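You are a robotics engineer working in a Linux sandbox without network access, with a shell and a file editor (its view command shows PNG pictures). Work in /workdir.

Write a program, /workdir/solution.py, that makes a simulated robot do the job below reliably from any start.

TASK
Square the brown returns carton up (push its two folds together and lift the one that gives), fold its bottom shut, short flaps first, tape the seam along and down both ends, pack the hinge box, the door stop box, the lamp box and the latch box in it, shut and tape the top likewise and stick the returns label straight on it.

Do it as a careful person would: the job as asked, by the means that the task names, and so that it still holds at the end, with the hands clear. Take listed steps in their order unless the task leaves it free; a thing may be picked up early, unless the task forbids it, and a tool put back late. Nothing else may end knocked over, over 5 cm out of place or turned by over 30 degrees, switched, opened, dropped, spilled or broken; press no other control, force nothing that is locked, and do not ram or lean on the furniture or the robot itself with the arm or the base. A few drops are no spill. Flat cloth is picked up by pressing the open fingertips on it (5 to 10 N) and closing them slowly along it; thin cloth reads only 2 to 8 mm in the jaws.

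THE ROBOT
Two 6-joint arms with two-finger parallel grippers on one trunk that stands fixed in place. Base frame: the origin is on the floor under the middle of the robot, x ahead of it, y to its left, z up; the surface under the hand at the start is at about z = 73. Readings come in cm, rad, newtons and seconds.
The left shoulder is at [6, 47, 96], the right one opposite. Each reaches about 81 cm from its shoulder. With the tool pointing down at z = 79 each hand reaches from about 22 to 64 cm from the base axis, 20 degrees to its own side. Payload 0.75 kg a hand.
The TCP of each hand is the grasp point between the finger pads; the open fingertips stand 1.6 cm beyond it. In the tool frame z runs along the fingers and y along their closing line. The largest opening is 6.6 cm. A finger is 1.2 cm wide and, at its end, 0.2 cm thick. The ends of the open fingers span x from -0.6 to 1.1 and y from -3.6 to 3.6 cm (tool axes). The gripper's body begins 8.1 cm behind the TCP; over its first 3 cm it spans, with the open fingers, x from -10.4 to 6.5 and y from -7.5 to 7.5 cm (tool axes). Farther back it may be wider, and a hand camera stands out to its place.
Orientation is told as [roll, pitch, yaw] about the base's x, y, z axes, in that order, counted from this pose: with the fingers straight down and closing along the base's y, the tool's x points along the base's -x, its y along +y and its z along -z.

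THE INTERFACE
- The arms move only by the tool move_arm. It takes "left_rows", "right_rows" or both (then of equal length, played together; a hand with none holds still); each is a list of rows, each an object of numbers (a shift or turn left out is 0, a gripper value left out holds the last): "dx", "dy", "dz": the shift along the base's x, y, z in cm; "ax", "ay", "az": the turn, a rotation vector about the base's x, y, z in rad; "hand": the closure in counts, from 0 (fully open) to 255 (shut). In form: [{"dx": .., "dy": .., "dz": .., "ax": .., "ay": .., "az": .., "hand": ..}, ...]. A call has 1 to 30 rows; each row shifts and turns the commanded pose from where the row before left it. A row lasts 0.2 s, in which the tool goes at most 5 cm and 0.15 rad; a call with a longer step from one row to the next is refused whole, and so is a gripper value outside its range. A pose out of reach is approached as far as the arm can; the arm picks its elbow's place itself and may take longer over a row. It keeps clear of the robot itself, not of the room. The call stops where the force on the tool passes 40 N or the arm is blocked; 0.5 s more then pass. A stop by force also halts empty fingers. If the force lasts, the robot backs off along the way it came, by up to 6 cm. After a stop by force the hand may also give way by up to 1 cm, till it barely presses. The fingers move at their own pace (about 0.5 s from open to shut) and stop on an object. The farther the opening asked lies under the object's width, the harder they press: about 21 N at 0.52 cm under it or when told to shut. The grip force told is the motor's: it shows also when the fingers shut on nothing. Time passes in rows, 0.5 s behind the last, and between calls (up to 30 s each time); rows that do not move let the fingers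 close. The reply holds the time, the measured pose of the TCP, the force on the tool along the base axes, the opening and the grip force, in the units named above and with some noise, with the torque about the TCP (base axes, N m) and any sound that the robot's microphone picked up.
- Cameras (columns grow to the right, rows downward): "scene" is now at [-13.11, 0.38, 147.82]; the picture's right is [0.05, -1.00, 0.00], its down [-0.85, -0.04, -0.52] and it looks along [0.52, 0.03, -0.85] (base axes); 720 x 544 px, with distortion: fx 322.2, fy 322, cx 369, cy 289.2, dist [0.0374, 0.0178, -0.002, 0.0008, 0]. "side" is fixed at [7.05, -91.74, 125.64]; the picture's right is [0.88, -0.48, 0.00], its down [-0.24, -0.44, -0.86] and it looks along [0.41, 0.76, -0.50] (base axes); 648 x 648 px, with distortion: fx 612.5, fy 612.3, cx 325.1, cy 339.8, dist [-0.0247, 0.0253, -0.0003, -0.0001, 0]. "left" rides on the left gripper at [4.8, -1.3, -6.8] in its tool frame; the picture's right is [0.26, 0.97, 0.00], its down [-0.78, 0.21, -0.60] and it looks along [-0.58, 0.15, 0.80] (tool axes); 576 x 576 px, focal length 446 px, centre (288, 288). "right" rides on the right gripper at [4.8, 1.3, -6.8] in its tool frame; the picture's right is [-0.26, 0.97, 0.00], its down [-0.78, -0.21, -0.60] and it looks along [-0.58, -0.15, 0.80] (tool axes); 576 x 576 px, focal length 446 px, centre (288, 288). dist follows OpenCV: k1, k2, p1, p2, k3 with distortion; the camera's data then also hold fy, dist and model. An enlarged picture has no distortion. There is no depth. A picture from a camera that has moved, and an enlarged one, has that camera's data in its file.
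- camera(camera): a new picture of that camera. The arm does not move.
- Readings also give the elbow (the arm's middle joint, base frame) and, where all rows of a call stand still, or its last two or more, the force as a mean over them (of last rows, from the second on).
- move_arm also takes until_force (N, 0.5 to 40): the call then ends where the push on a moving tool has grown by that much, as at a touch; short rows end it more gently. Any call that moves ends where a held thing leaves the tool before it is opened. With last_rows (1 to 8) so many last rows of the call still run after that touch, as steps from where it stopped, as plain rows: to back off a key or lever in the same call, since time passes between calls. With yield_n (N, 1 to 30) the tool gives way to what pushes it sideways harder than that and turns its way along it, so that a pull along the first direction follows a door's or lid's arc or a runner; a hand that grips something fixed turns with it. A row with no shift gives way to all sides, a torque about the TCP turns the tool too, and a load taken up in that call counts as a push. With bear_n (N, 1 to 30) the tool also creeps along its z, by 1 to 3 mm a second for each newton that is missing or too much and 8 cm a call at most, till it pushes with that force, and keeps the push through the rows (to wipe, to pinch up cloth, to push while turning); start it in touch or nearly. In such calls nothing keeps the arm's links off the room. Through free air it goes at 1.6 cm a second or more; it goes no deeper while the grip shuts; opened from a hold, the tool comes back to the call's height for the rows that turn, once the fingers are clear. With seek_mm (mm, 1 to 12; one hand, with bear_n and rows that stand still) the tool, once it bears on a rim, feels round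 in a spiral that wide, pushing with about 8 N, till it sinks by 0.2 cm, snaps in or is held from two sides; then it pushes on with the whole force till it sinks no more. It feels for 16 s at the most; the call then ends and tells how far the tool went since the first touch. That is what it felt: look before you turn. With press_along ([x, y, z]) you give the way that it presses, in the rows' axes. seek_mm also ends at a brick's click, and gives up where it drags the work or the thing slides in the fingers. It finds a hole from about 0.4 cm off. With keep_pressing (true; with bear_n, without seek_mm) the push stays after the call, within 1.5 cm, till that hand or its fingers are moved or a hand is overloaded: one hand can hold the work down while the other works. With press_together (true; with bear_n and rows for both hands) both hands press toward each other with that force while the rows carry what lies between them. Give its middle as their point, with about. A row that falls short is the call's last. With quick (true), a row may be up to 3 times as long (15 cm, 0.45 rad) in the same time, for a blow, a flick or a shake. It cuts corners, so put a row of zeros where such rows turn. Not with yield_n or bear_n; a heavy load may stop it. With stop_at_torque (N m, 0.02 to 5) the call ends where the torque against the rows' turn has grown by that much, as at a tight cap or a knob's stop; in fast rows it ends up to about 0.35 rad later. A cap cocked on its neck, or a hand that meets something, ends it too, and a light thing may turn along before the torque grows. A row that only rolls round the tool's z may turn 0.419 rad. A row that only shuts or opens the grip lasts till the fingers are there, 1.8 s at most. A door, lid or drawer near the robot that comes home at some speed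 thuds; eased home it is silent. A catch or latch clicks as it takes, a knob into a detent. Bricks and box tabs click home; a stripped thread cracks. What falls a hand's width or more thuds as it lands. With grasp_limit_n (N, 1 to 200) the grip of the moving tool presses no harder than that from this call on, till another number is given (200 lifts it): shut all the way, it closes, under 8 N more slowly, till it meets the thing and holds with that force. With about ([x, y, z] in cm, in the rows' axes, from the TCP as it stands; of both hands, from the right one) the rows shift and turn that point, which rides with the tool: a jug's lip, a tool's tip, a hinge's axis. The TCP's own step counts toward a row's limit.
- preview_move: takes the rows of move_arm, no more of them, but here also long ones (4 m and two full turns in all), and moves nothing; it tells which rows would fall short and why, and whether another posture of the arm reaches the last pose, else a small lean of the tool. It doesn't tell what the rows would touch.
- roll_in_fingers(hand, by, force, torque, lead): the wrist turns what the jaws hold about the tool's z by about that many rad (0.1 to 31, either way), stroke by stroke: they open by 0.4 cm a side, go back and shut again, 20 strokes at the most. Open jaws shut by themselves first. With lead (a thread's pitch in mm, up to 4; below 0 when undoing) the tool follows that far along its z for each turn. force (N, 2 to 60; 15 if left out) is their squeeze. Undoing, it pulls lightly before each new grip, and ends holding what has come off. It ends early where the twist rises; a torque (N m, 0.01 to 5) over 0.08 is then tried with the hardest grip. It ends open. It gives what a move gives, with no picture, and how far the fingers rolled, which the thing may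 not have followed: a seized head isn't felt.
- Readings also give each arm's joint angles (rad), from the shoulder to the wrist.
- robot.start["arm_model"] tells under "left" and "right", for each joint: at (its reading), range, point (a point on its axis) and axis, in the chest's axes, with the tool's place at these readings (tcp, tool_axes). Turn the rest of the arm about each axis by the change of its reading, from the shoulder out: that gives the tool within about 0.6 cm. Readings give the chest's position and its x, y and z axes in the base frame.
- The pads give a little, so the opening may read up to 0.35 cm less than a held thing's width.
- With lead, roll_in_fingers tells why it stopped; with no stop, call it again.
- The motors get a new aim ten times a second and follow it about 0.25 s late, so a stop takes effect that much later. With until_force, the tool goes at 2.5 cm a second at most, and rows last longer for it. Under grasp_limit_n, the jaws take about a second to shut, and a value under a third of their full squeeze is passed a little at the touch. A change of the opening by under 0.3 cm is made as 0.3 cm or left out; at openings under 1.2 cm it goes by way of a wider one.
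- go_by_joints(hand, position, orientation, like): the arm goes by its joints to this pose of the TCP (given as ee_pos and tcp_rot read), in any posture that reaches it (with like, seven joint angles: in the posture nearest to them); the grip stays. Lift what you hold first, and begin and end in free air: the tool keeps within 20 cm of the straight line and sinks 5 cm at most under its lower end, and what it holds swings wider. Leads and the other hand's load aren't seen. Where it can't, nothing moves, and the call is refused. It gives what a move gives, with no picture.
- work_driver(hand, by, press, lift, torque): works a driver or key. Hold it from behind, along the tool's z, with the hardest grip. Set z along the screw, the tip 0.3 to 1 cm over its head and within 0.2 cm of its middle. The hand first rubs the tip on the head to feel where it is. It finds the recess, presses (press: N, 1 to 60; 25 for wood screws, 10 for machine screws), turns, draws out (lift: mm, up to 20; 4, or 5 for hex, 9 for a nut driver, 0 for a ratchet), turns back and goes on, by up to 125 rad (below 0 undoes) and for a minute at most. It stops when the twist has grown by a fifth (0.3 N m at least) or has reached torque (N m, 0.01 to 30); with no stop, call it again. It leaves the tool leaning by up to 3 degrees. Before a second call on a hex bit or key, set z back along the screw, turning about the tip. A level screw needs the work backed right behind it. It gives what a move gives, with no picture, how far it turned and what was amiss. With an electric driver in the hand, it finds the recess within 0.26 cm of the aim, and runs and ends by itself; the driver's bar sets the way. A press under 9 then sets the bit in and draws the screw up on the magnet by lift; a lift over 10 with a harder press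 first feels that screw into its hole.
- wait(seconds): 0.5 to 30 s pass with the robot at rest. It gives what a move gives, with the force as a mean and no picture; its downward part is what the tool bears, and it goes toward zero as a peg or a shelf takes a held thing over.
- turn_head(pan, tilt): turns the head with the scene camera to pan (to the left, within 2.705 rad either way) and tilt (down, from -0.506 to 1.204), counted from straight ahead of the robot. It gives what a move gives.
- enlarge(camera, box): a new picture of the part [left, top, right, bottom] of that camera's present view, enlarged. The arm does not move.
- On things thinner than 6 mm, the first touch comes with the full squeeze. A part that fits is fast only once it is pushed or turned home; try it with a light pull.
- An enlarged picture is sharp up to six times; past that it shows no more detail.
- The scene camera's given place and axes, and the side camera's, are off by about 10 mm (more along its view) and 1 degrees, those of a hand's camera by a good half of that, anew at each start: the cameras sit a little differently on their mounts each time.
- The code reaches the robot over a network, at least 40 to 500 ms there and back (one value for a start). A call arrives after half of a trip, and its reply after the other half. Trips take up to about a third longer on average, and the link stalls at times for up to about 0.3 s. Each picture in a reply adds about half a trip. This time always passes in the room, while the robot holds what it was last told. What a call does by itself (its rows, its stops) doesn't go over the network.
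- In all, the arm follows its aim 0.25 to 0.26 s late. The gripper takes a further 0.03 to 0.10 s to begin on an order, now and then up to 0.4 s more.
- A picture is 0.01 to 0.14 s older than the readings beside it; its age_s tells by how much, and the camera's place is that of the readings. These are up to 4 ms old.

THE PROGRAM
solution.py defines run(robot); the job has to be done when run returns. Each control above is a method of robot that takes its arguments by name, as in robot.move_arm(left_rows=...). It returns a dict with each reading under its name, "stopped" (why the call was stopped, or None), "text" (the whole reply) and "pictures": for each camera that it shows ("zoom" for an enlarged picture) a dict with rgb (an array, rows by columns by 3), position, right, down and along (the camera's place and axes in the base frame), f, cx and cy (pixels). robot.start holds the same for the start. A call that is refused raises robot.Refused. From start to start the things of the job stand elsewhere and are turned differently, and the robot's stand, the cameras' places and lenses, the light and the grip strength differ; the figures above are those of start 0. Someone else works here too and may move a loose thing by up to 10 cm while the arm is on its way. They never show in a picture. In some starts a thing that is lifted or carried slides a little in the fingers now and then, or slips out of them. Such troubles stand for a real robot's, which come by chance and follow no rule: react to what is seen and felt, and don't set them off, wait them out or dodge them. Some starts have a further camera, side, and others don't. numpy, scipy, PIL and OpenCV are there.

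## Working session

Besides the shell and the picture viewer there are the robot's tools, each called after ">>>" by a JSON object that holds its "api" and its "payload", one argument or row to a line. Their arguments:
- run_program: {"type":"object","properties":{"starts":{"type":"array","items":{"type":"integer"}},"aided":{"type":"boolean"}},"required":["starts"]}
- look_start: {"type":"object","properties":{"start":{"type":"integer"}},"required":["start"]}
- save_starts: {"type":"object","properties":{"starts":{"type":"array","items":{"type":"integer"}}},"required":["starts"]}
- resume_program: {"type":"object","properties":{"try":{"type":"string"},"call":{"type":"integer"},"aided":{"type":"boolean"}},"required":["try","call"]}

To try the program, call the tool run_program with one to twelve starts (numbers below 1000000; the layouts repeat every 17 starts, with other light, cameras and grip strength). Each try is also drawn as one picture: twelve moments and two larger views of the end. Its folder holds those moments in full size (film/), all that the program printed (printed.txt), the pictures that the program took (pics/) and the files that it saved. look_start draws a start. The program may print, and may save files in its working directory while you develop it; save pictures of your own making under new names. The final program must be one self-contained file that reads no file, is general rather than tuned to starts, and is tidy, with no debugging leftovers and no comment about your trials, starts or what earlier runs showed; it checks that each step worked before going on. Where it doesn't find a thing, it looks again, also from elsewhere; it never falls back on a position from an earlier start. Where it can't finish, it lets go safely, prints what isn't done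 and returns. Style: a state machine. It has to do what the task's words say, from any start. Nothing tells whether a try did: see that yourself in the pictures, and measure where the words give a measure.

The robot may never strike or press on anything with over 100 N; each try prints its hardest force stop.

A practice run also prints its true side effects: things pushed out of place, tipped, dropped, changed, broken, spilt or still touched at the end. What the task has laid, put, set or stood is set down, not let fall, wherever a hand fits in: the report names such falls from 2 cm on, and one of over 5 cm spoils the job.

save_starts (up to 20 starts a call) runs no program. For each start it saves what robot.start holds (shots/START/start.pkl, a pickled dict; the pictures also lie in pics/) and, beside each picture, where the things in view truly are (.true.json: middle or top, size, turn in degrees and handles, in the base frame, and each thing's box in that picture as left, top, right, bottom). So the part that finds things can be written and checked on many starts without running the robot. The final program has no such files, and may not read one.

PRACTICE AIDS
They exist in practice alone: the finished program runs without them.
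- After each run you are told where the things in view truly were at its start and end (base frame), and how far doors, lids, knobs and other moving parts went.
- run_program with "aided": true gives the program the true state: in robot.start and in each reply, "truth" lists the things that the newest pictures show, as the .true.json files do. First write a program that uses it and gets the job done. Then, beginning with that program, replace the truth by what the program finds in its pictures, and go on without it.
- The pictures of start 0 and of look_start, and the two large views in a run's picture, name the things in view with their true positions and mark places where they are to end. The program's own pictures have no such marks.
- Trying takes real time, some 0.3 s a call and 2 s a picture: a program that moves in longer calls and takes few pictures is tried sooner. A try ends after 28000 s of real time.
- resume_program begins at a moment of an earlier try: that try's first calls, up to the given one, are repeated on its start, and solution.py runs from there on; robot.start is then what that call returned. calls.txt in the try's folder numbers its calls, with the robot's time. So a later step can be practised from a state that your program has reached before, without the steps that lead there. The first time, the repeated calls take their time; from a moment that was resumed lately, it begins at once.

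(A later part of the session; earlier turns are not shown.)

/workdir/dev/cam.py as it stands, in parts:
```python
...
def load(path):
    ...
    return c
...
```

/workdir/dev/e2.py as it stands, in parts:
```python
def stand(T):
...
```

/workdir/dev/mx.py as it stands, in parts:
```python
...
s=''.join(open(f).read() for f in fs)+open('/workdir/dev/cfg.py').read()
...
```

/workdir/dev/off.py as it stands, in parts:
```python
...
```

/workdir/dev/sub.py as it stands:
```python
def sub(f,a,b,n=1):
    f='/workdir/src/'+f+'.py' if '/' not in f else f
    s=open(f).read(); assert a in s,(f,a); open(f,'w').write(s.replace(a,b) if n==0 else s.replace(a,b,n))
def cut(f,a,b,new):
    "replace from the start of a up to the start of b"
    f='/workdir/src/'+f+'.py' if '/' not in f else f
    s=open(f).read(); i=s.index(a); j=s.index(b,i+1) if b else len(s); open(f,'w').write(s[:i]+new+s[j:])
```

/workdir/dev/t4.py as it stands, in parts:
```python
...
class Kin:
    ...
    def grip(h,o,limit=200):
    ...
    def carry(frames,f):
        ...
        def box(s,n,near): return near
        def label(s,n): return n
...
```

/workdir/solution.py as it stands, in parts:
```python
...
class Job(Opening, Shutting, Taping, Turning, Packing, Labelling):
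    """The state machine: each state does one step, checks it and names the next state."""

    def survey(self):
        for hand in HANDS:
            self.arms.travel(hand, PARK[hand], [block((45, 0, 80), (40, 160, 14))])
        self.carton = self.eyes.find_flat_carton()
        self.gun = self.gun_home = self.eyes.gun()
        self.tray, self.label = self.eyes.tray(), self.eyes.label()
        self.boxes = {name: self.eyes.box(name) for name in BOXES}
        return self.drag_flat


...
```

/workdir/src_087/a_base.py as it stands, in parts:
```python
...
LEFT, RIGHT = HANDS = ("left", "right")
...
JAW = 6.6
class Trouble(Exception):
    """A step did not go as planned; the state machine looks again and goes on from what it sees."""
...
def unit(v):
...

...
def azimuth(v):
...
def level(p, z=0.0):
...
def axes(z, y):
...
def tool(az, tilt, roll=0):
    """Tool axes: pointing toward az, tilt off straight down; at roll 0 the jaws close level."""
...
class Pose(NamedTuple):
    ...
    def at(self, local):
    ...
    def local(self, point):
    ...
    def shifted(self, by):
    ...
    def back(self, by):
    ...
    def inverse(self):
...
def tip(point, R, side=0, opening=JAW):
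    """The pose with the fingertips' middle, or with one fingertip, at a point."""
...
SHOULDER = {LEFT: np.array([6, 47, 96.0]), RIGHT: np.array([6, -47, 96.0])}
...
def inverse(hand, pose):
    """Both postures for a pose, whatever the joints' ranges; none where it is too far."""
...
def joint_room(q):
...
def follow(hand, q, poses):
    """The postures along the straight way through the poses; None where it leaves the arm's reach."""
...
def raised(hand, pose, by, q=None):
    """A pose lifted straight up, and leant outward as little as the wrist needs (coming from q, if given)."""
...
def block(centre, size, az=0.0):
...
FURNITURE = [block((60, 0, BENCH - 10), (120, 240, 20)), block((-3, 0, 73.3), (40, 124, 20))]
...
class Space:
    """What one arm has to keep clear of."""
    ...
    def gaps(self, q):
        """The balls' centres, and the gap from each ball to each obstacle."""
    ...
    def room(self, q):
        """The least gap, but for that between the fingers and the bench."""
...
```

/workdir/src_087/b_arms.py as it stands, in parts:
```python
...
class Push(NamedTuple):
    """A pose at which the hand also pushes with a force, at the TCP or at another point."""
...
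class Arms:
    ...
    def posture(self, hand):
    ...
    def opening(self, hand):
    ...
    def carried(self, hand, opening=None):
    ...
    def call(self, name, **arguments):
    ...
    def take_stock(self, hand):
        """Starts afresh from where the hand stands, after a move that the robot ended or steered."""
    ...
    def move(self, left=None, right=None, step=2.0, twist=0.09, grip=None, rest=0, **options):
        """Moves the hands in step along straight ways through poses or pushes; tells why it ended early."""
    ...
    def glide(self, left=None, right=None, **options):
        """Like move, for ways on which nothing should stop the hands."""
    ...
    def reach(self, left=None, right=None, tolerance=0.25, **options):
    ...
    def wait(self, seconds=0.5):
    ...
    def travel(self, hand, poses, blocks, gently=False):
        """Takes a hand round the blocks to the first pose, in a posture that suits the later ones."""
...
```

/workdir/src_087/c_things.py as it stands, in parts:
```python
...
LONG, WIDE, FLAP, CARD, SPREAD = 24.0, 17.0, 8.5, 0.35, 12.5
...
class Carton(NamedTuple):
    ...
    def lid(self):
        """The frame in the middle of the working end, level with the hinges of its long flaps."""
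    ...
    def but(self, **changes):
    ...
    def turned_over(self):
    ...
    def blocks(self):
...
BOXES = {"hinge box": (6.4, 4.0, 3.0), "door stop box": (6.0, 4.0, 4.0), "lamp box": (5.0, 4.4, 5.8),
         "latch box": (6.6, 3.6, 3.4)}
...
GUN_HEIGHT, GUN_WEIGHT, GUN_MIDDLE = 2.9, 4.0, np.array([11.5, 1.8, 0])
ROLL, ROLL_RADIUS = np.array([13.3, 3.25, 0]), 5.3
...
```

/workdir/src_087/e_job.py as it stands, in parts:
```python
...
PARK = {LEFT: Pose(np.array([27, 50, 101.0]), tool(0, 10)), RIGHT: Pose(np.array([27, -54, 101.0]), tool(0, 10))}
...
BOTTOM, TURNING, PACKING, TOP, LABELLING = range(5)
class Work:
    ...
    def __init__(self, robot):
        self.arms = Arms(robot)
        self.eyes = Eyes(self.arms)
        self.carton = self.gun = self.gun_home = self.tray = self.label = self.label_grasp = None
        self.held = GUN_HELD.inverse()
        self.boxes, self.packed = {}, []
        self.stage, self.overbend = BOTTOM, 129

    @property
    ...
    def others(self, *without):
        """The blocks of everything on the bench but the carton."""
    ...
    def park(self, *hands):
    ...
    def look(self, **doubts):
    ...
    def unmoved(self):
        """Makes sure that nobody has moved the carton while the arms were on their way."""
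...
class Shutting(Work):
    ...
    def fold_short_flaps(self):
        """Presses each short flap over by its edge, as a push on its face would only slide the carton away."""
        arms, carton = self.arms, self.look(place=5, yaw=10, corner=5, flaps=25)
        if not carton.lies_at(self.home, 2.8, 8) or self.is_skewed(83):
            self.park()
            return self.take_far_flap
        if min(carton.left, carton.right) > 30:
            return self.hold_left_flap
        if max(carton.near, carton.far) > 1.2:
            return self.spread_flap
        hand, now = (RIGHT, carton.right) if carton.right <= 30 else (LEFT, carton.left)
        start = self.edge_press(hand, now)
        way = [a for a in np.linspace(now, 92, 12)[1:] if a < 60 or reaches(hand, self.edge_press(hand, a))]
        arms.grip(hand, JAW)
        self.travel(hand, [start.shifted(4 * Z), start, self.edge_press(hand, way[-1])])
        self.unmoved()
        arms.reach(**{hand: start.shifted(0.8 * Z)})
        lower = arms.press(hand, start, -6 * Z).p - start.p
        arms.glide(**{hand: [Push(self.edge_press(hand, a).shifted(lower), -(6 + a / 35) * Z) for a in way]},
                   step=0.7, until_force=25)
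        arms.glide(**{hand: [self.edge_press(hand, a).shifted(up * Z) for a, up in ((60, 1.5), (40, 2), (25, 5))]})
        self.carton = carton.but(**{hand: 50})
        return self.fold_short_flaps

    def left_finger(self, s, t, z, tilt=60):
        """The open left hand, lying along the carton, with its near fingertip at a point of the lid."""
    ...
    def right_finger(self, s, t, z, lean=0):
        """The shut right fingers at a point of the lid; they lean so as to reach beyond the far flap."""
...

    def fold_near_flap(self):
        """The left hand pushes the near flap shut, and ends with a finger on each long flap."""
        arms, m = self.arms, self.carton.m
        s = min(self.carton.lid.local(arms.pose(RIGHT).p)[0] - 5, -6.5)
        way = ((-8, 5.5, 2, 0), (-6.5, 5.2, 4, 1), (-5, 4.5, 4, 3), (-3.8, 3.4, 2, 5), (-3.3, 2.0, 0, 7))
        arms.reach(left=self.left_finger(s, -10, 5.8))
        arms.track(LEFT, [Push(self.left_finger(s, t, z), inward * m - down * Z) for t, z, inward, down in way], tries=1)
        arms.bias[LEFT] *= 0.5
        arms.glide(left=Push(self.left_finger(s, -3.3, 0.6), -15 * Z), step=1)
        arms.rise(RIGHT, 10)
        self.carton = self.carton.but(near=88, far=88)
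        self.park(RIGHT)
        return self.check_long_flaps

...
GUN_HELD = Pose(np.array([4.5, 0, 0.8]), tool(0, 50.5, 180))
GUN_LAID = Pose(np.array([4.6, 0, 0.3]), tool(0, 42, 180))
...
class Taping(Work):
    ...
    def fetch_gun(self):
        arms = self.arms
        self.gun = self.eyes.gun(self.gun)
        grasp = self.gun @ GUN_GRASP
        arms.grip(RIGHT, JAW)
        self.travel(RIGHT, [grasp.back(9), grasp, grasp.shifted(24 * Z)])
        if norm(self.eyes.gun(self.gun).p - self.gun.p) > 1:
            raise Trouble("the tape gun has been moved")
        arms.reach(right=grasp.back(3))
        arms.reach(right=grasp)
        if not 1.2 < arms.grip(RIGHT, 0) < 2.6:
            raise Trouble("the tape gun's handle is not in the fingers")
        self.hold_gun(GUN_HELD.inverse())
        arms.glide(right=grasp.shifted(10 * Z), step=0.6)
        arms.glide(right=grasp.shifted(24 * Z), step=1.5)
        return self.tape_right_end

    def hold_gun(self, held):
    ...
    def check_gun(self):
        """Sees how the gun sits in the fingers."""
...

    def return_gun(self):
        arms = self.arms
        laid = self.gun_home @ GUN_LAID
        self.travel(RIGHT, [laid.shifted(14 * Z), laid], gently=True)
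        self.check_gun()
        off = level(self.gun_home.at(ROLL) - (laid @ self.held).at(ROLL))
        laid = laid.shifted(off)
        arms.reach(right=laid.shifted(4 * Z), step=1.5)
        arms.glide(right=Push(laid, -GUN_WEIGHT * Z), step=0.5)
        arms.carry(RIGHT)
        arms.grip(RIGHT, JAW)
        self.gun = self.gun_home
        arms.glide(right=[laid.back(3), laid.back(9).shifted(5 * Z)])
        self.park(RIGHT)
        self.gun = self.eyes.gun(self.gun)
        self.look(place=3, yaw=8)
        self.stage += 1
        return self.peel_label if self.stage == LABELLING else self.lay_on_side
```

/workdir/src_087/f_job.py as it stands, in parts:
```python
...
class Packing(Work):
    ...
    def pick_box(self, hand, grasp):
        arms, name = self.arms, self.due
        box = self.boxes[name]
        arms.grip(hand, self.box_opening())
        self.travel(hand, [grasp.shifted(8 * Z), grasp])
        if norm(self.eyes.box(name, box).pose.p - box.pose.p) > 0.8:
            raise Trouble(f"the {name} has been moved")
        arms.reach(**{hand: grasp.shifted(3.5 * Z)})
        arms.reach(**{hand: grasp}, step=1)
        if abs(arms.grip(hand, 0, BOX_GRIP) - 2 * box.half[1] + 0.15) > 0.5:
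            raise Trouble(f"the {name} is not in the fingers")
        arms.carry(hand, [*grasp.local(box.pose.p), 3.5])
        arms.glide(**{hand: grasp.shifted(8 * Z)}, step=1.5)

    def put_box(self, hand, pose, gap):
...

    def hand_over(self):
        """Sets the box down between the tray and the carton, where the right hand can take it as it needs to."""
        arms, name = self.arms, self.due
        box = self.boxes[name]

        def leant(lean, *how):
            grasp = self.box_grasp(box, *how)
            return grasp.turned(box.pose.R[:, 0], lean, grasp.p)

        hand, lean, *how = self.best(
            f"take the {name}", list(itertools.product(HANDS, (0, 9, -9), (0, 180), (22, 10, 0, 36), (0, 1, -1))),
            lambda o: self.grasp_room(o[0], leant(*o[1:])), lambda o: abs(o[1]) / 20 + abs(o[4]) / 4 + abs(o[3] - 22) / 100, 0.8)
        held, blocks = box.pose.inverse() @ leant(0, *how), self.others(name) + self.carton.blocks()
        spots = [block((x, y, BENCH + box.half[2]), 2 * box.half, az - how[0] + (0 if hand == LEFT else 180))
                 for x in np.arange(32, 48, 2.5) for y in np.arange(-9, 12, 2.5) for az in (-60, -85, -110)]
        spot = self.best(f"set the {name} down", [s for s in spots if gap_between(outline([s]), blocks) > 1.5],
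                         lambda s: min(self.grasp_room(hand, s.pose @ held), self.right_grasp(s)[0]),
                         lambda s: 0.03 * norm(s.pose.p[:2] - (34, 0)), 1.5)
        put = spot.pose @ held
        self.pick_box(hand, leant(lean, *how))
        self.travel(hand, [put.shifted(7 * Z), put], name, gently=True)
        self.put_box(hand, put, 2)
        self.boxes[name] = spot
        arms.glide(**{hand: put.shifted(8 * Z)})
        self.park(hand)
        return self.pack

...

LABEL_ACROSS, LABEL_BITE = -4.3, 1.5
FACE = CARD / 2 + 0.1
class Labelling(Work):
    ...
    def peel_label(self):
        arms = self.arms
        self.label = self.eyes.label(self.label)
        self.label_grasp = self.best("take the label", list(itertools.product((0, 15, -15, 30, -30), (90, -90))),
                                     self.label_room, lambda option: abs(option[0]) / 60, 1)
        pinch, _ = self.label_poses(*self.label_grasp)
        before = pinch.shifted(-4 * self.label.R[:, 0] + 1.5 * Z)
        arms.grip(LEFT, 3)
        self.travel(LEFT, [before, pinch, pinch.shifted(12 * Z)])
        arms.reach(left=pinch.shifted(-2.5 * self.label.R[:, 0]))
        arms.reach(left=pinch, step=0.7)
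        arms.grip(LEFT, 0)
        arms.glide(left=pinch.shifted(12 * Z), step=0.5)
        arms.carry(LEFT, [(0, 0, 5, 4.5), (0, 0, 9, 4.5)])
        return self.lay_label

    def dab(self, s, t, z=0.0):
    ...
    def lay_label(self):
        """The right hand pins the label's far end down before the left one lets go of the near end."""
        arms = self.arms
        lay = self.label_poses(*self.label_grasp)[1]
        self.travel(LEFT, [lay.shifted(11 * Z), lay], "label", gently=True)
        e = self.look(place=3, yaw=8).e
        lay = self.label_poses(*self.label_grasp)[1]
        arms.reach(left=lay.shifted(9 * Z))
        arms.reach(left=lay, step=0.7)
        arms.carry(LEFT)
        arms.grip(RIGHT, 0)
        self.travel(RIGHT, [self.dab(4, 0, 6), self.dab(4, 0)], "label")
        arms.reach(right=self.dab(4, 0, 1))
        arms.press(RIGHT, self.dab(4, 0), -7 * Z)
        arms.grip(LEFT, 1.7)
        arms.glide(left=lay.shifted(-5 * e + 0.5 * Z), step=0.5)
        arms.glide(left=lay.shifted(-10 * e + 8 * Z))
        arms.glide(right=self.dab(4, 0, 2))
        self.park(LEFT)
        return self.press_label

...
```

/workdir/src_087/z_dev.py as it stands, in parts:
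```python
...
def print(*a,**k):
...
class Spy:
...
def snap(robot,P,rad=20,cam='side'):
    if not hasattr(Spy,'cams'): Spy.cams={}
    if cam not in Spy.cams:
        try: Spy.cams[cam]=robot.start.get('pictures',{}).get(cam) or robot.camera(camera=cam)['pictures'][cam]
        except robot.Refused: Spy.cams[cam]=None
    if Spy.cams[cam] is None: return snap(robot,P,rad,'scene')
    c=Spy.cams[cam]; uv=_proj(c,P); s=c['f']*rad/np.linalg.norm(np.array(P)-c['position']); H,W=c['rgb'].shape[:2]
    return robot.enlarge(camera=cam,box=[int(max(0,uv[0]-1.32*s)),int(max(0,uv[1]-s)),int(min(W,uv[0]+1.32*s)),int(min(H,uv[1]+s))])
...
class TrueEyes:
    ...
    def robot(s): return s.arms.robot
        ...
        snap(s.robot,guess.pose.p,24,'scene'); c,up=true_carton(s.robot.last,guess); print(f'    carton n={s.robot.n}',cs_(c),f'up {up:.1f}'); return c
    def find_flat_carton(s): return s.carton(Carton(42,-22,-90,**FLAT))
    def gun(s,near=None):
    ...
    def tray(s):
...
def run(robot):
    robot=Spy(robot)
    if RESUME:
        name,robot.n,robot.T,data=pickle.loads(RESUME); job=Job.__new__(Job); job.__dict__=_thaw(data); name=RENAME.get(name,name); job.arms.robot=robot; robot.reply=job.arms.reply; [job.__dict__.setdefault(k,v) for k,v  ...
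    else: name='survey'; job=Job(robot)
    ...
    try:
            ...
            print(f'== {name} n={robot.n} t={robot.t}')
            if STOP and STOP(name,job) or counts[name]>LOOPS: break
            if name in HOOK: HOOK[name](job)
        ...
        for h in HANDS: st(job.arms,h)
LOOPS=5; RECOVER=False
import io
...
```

```bash
cd /workdir && cat > src/g_main.py <<'EOF'


MOST_VISITS, MOST_TROUBLES = 16, 24
LEFT_TO_DO = ("squaring the carton up and shutting and taping its bottom", "turning it over", "packing the boxes",
              "shutting and taping its top", "sticking the label on")


class Job(Opening, Shutting, Taping, Turning, Packing, Labelling):
    """The state machine: each state does one step, checks it and names the next state."""

    def survey(self):
        for hand in HANDS:
            self.arms.travel(hand, PARK[hand], [block((45, 0, 80), (40, 160, 14))])
        self.eyes.calibrate()
        self.find_things()
        self.carton = self.eyes.find_flat_carton()
        return self.drag_flat

    def find_things(self):
        gun = self.eyes.gun(self.gun)
        if self.gun_home is None or self.gun is not None and self.gun_in_place:
            self.gun_home = gun
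        self.gun, self.tray = gun, self.eyes.tray()
        self.boxes = {name: self.eyes.box(name, self.boxes.get(name)) for name in BOXES if name not in self.packed}
        if not self.label_off:
            self.label = self.eyes.label(self.label)

    def withdraw(self, hand):
        """Draws a hand a little way back from whatever it touches."""
        arms, pose = self.arms, self.arms.pose(hand)
        arms.take_stock(hand)
        if 0.05 < arms.opening(hand) < 1 and not len(arms.load[hand]):
            arms.grip(hand, 3)
        space = Space(hand, arms.carried(hand), FURNITURE + self.others() + self.carton.blocks())
        away = unit(level(pose.p - self.carton.pose.p))
        starts = pose.back(4), pose.shifted(4 * Z), pose.shifted(3 * away), pose.shifted(-3 * away)
        ways = [[start, raised(hand, start, 8, arms.posture(hand))] for start in starts]

        def cramped(way):
            postures = follow(hand, arms.posture(hand), way)
            if postures is None or joint_room(postures).min() < -0.03:
                return np.inf
            return np.maximum(1 - space.gaps(postures)[1], 0).sum((1, 2)).mean()

        way = min(ways, key=cramped)
        if np.isfinite(cramped(way)) and space.room(arms.posture(hand)) < 3:
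            arms.move(**{hand: way}, step=1, until_force=25)

    def recover(self):
        """Puts down what the hands hold, takes them away and goes on from how things are seen to stand."""
        arms = self.arms
        if self.carton is None:
            return self.survey
        self.withdraw(RIGHT)
        self.withdraw(LEFT)
        if self.label_off and len(arms.load[LEFT]):
            return self.lay_label
        if self.gun is None and arms.opening(RIGHT) > 1:
            self.park(LEFT)
            self.put_gun_back()
        for hand in HANDS:
            if len(arms.load[hand]) and self.stage == PACKING and arms.opening(hand) > 2:
                self.put_box_back(hand)
            arms.carry(hand)
        self.park()
        self.find_things()
        self.carton = self.eyes.carton_anyhow(self.carton)
        return self.next_step()

    def next_step(self):
        carton = self.carton
        lying = abs(abs(carton.roll) - 90) < 45
        if self.stage == LABELLING:
            return self.press_label if self.label_off else self.peel_label
        if self.stage == PACKING and abs(carton.roll) > 135:
            self.carton, self.stage = carton.turned_over(), TURNING
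        elif self.stage == TURNING and lying:
            self.carton, self.stage = carton.turned_over(), PACKING
        elif self.stage == BOTTOM and not -45 < carton.roll < 135:
            self.carton = carton.turned_over()
        if self.stage == TURNING:
            return self.lay_on_side
        if lying:
            return self.set_upright if carton.corner > 55 else self.push_out if carton.corner > 10 else self.drag_flat
        if self.stage == PACKING:
            return self.pack
        if min(carton.near, carton.far) > 35:
            return self.hold_long_flaps
        return self.hold_far_flap if carton.far > 35 else self.fold_short_flaps

    def step(self, state):
        try:
            return state()
        except Trouble as trouble:
            print(f"{state.__name__}: {trouble}")
            self.troubles += 1
            return self.recover
EOF
cat > /tmp/p.py <<'EOF'
exec(open('/workdir/dev/sub.py').read())
sub('e_job','''        self.stage, self.overbend = BOTTOM, 129
''','''        self.stage, self.overbend, self.troubles = BOTTOM, 129, 0
        self.gun_in_place, self.label_off = True, False
''')
sub('e_job','''        self.hold_gun(GUN_HELD.inverse())
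''','''        self.gun_in_place = False
        self.hold_gun(GUN_HELD.inverse())
''')
cut('e_job','    def return_gun(self):',None,'''    def put_gun_back(self):
        arms = self.arms
        laid = self.gun_home @ GUN_LAID
        self.travel(RIGHT, [laid.shifted(14 * Z), laid], gently=True)
        self.check_gun()
        off = level(self.gun_home.at(ROLL) - (laid @ self.held).at(ROLL))
        laid = laid.shifted(off)
        arms.reach(right=laid.shifted(4 * Z), step=1.5)
        arms.glide(right=Push(laid, -GUN_WEIGHT * Z), step=0.5)
        arms.carry(RIGHT)
        arms.grip(RIGHT, JAW)
        self.gun, self.gun_in_place = self.gun_home, True
        arms.glide(right=[laid.back(3), laid.back(9).shifted(5 * Z)])
        self.park(RIGHT)
        self.gun = self.eyes.gun(self.gun)

    def return_gun(self):
        self.put_gun_back()
        return self.check_tape

    def check_tape(self):
        """Looks along the seam and at the left wall from the head, and at the right wall with the right hand."""
        arms, carton = self.arms, self.look(place=3, yaw=8)
        viewpoint = tip(carton.lid.at((LONG / 2 + 9, 0, 4)), tool(carton.yaw + 180, 25))
        self.travel(RIGHT, viewpoint)
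        right_end = self.eyes.taped_end(carton)
        self.park(RIGHT)
        if not (right_end and self.eyes.taped_seam(carton)):
            raise Trouble("the tape has a gap")
        self.stage += 1
        return self.peel_label if self.stage == LABELLING else self.lay_on_side
''')
sub('e_job','''        if min(carton.left, carton.right) > 30:
            return self.hold_left_flap
        if max(carton.near, carton.far) > 1.2:
            return self.spread_flap
''','''        creased = min(carton.left, carton.right) > 30
        if max(carton.near, carton.far) > (8 if creased else 1.2):
            return self.spread_flap
        if creased:
            return self.hold_left_flap
''')
sub('e_job','''    def fold_near_flap(self):''','''    def hold_far_flap(self):
        """Presses the half-open far flap shut again, and brings the left hand before the near one."""
        arms = self.arms
        above, down = self.right_finger(-2, 3.5, 8), self.right_finger(-2, 2.4, 0.2)
        arms.grip(RIGHT, 0)
        self.travel(RIGHT, [above, down])
        self.unmoved()
        arms.glide(right=Push(down, -12 * Z), step=0.8)
        self.carton = self.carton.but(far=88, left=88, right=88)
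        arms.grip(LEFT, JAW)
        self.travel(LEFT, [self.left_finger(-9, -10.8, 12), self.left_finger(-9, -10.8, 6)])
        return self.fold_near_flap

    def fold_near_flap(self):''')
sub('f_job','''        arms.carry(hand, [*grasp.local(box.pose.p), 3.5])
''','''        arms.carry(hand, [*grasp.local(box.pose.p), 3.5])
        self.box_taken = grasp
''')
sub('f_job','''    def hand_over(self):''','''    def put_box_back(self, hand):
        self.travel(hand, [self.box_taken.shifted(7 * Z), self.box_taken], self.due, gently=True)
        self.put_box(hand, self.box_taken, 2)
        self.arms.glide(**{hand: self.box_taken.shifted(8 * Z)})

    def hand_over(self):''')
sub('e_job','self.label = self.label_grasp = None','self.label = self.label_grasp = self.box_taken = None')
sub('f_job','''        arms.carry(LEFT, [(0, 0, 5, 4.5), (0, 0, 9, 4.5)])
''','''        arms.carry(LEFT, [(0, 0, 5, 4.5), (0, 0, 9, 4.5)])
        self.label_off = True
''')
sub('f_job','''        arms.reach(left=lay.shifted(9 * Z))
''','''        arms.reach(left=lay.shifted(9 * Z))
        self.eyes.held_label(lay.shifted(9 * Z))
''')
sub('f_job','''        arms.carry(LEFT)
''','''        self.eyes.held_label(lay)
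        arms.carry(LEFT)
''')
sub('f_job','LABEL_ACROSS, LABEL_BITE = -4.3','LABEL_ACROSS, LABEL_BITE = -3.9')
sub('z_dev','''    def find_flat_carton(s)''','''    def calibrate(s):
        r,a=s.robot,s.arms
        for pan,tilt in((0.9,1.1),(-0.9,1.1),(0,1.0),(-0.2,0.9)):
            a.call('turn_head',pan=pan,tilt=tilt); a.wait(); r.enlarge(camera='scene',box=[0,0,720,544])
        Spy.cams={'scene':r.camera(camera='scene')['pictures']['scene']}
        for h,ps in((RIGHT,((38,-42,92,0),(47,-22,100,10),(36,-10,90,10))),(LEFT,((38,30,92,0),(46,12,100,35),(34,-10,93,55)))):
            a.grip(h,0)
            for *p,tilt in ps:
                p=np.array(p,float); z=tool(azimuth(p-SHOULDER[h]),tilt)[:,2]; R=axes(z,np.cross(Z,p-(-12,0,148)))
                a.travel(h,tip(p,R),[block((45,0,77),(40,160,8))]); snap(r,p,8,'scene')
            a.travel(h,PARK[h],[block((45,0,77),(40,160,8))])
    def carton_anyhow(s,guess): return s.carton(guess)
    def taped_end(s,c): s.robot.camera(camera='right'); return True
    def taped_seam(s,c): return True
    def held_label(s,p): snap(s.robot,p.at((0,0,5)),12,'scene')
    def find_flat_carton(s)''')
sub('z_dev','''    if cam not in Spy.cams:
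        try: Spy.cams[cam]=robot.start.get('pictures',{}).get(cam) or robot''','''    if cam not in Spy.cams:
        try: Spy.cams[cam]=robot''')
sub('z_dev','if STOP and STOP(name,job) or counts[name]>LOOPS: break','if STOP and STOP(name,job) or counts[name]>LOOPS or job.troubles>TROUBLES: break')
sub('z_dev','LOOPS=5; RECOVER=False','LOOPS=5; RECOVER=False; TROUBLES=8')
EOF
python3 /tmp/p.py; cat > dev/cfg.py <<'EOF'
STOP=None
TRACE=(); FILM={}; CAM='side'; LOOPS=14; RECOVER=True
EOF
python3 dev/mx.py; cat dev/t2.py; sed -i 's/def carton(s,g,\*\*d): return g.but(corner=91) if name\[0\]==.square_up. and g.corner>80/def carton(s,g,**d): return g.but(corner=91) if name[0]=="square_up" and g.corner>75/' dev/t4.py; (timeout 550 python3 dev/t4.py 0 2 4 6 8 10 12 14 16 > /tmp/a.txt 2>&1 & timeout 550 python3 dev/t4.py 1 3 5 7 9 11 13 15 > /tmp/b.txt 2>&1; wait); cat /tmp/a.txt /tmp/b.txt | cut -c1-330
```

```text
exec(open('/workdir/dev/off.py').read())
GUN={0:(32,-64,11),1:(33,-62,5),2:(34,-56,9),3:(37,-70,8),4:(36,-70,4),5:(40,-63,3),6:(41,-54,3),7:(42,-65,1),8:(34.3,-46.9,20),9:(36,-57,11),10:(38,-60,11),11:(34,-69,6),12:(37,-67,5),13:(36,-56.9,9),14:(34.5,-60.5,11),15:(41,-69,5),16:(45,-49,7)}
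def layout(s):
    T=shots(s); j=Job(Stub(s)); g=GUN[s]
    j.gun=j.gun_home=Pose(np.array([g[0],g[1],75.9]),turn(Z,g[2])); f=lambda t,z:Pose(level(t['centre'],z),turn(Z,t['yaw']))
    j.tray=f(T['spares tray'],73); j.boxes={n:block(T[n]['centre'],BOXES[n],T[n]['yaw']) for n in BOXES}; j.label=f(T['returns label'],80.5).turned(Z,90,np.array(T['returns label']['centre']))
    j.carton=true_carton(T,Carton(42,-22,-90,**FLAT))[0]; return j
if __name__=='__main__':
  for s in range(17):
    j=layout(s); now=j.carton; t=time.time()
    places=[now.but(x=x,y=y,yaw=yaw) for x in np.arange(PINCH_X,35,-2) for y in np.arange(-34,-12,1.5) for yaw in(-90,-82)]
    g=max(places,key=lambda c:min(j.opening_room(c),2.2)-0.04*(PINCH_X-c.x)-0.03*abs(c.yaw+90)-0.02*abs(c.y-now.y))
    print(s,cs_(now)[:40],'%.1f'%j.opening_room(now),'->',cs_(g)[:24],'%.1f'%j.opening_room(g),'%.1fs'%(time.time()-t))
0 11s hand_over -0.1 l ball6 obst3/14 0s
2 9s 
4 10s 
6 10s hand_over -0.1 l ball6 obst3/14 0s
8 13s 
10 15s 
12 14s hand_over -0.0 l ball2 obst3/14 0s
14 10s 
16 12s fetch_gun -0.3 r ball28 obst7/10 0s | return_gun -0.2 r ball29 obst7/10 0s | fetch_gun -0.3 r ball28 obst3/6 0s | return_gun -0.2 r ball29 obst3/6 0s
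1 11s 
3 10s hand_over -0.1 l ball6 obst3/14 0s
5 8s 
7 13s 
9 11s hand_over -0.0 l ball6 obst3/14 0s
11 15s 
13 11s 
15 10s 
```

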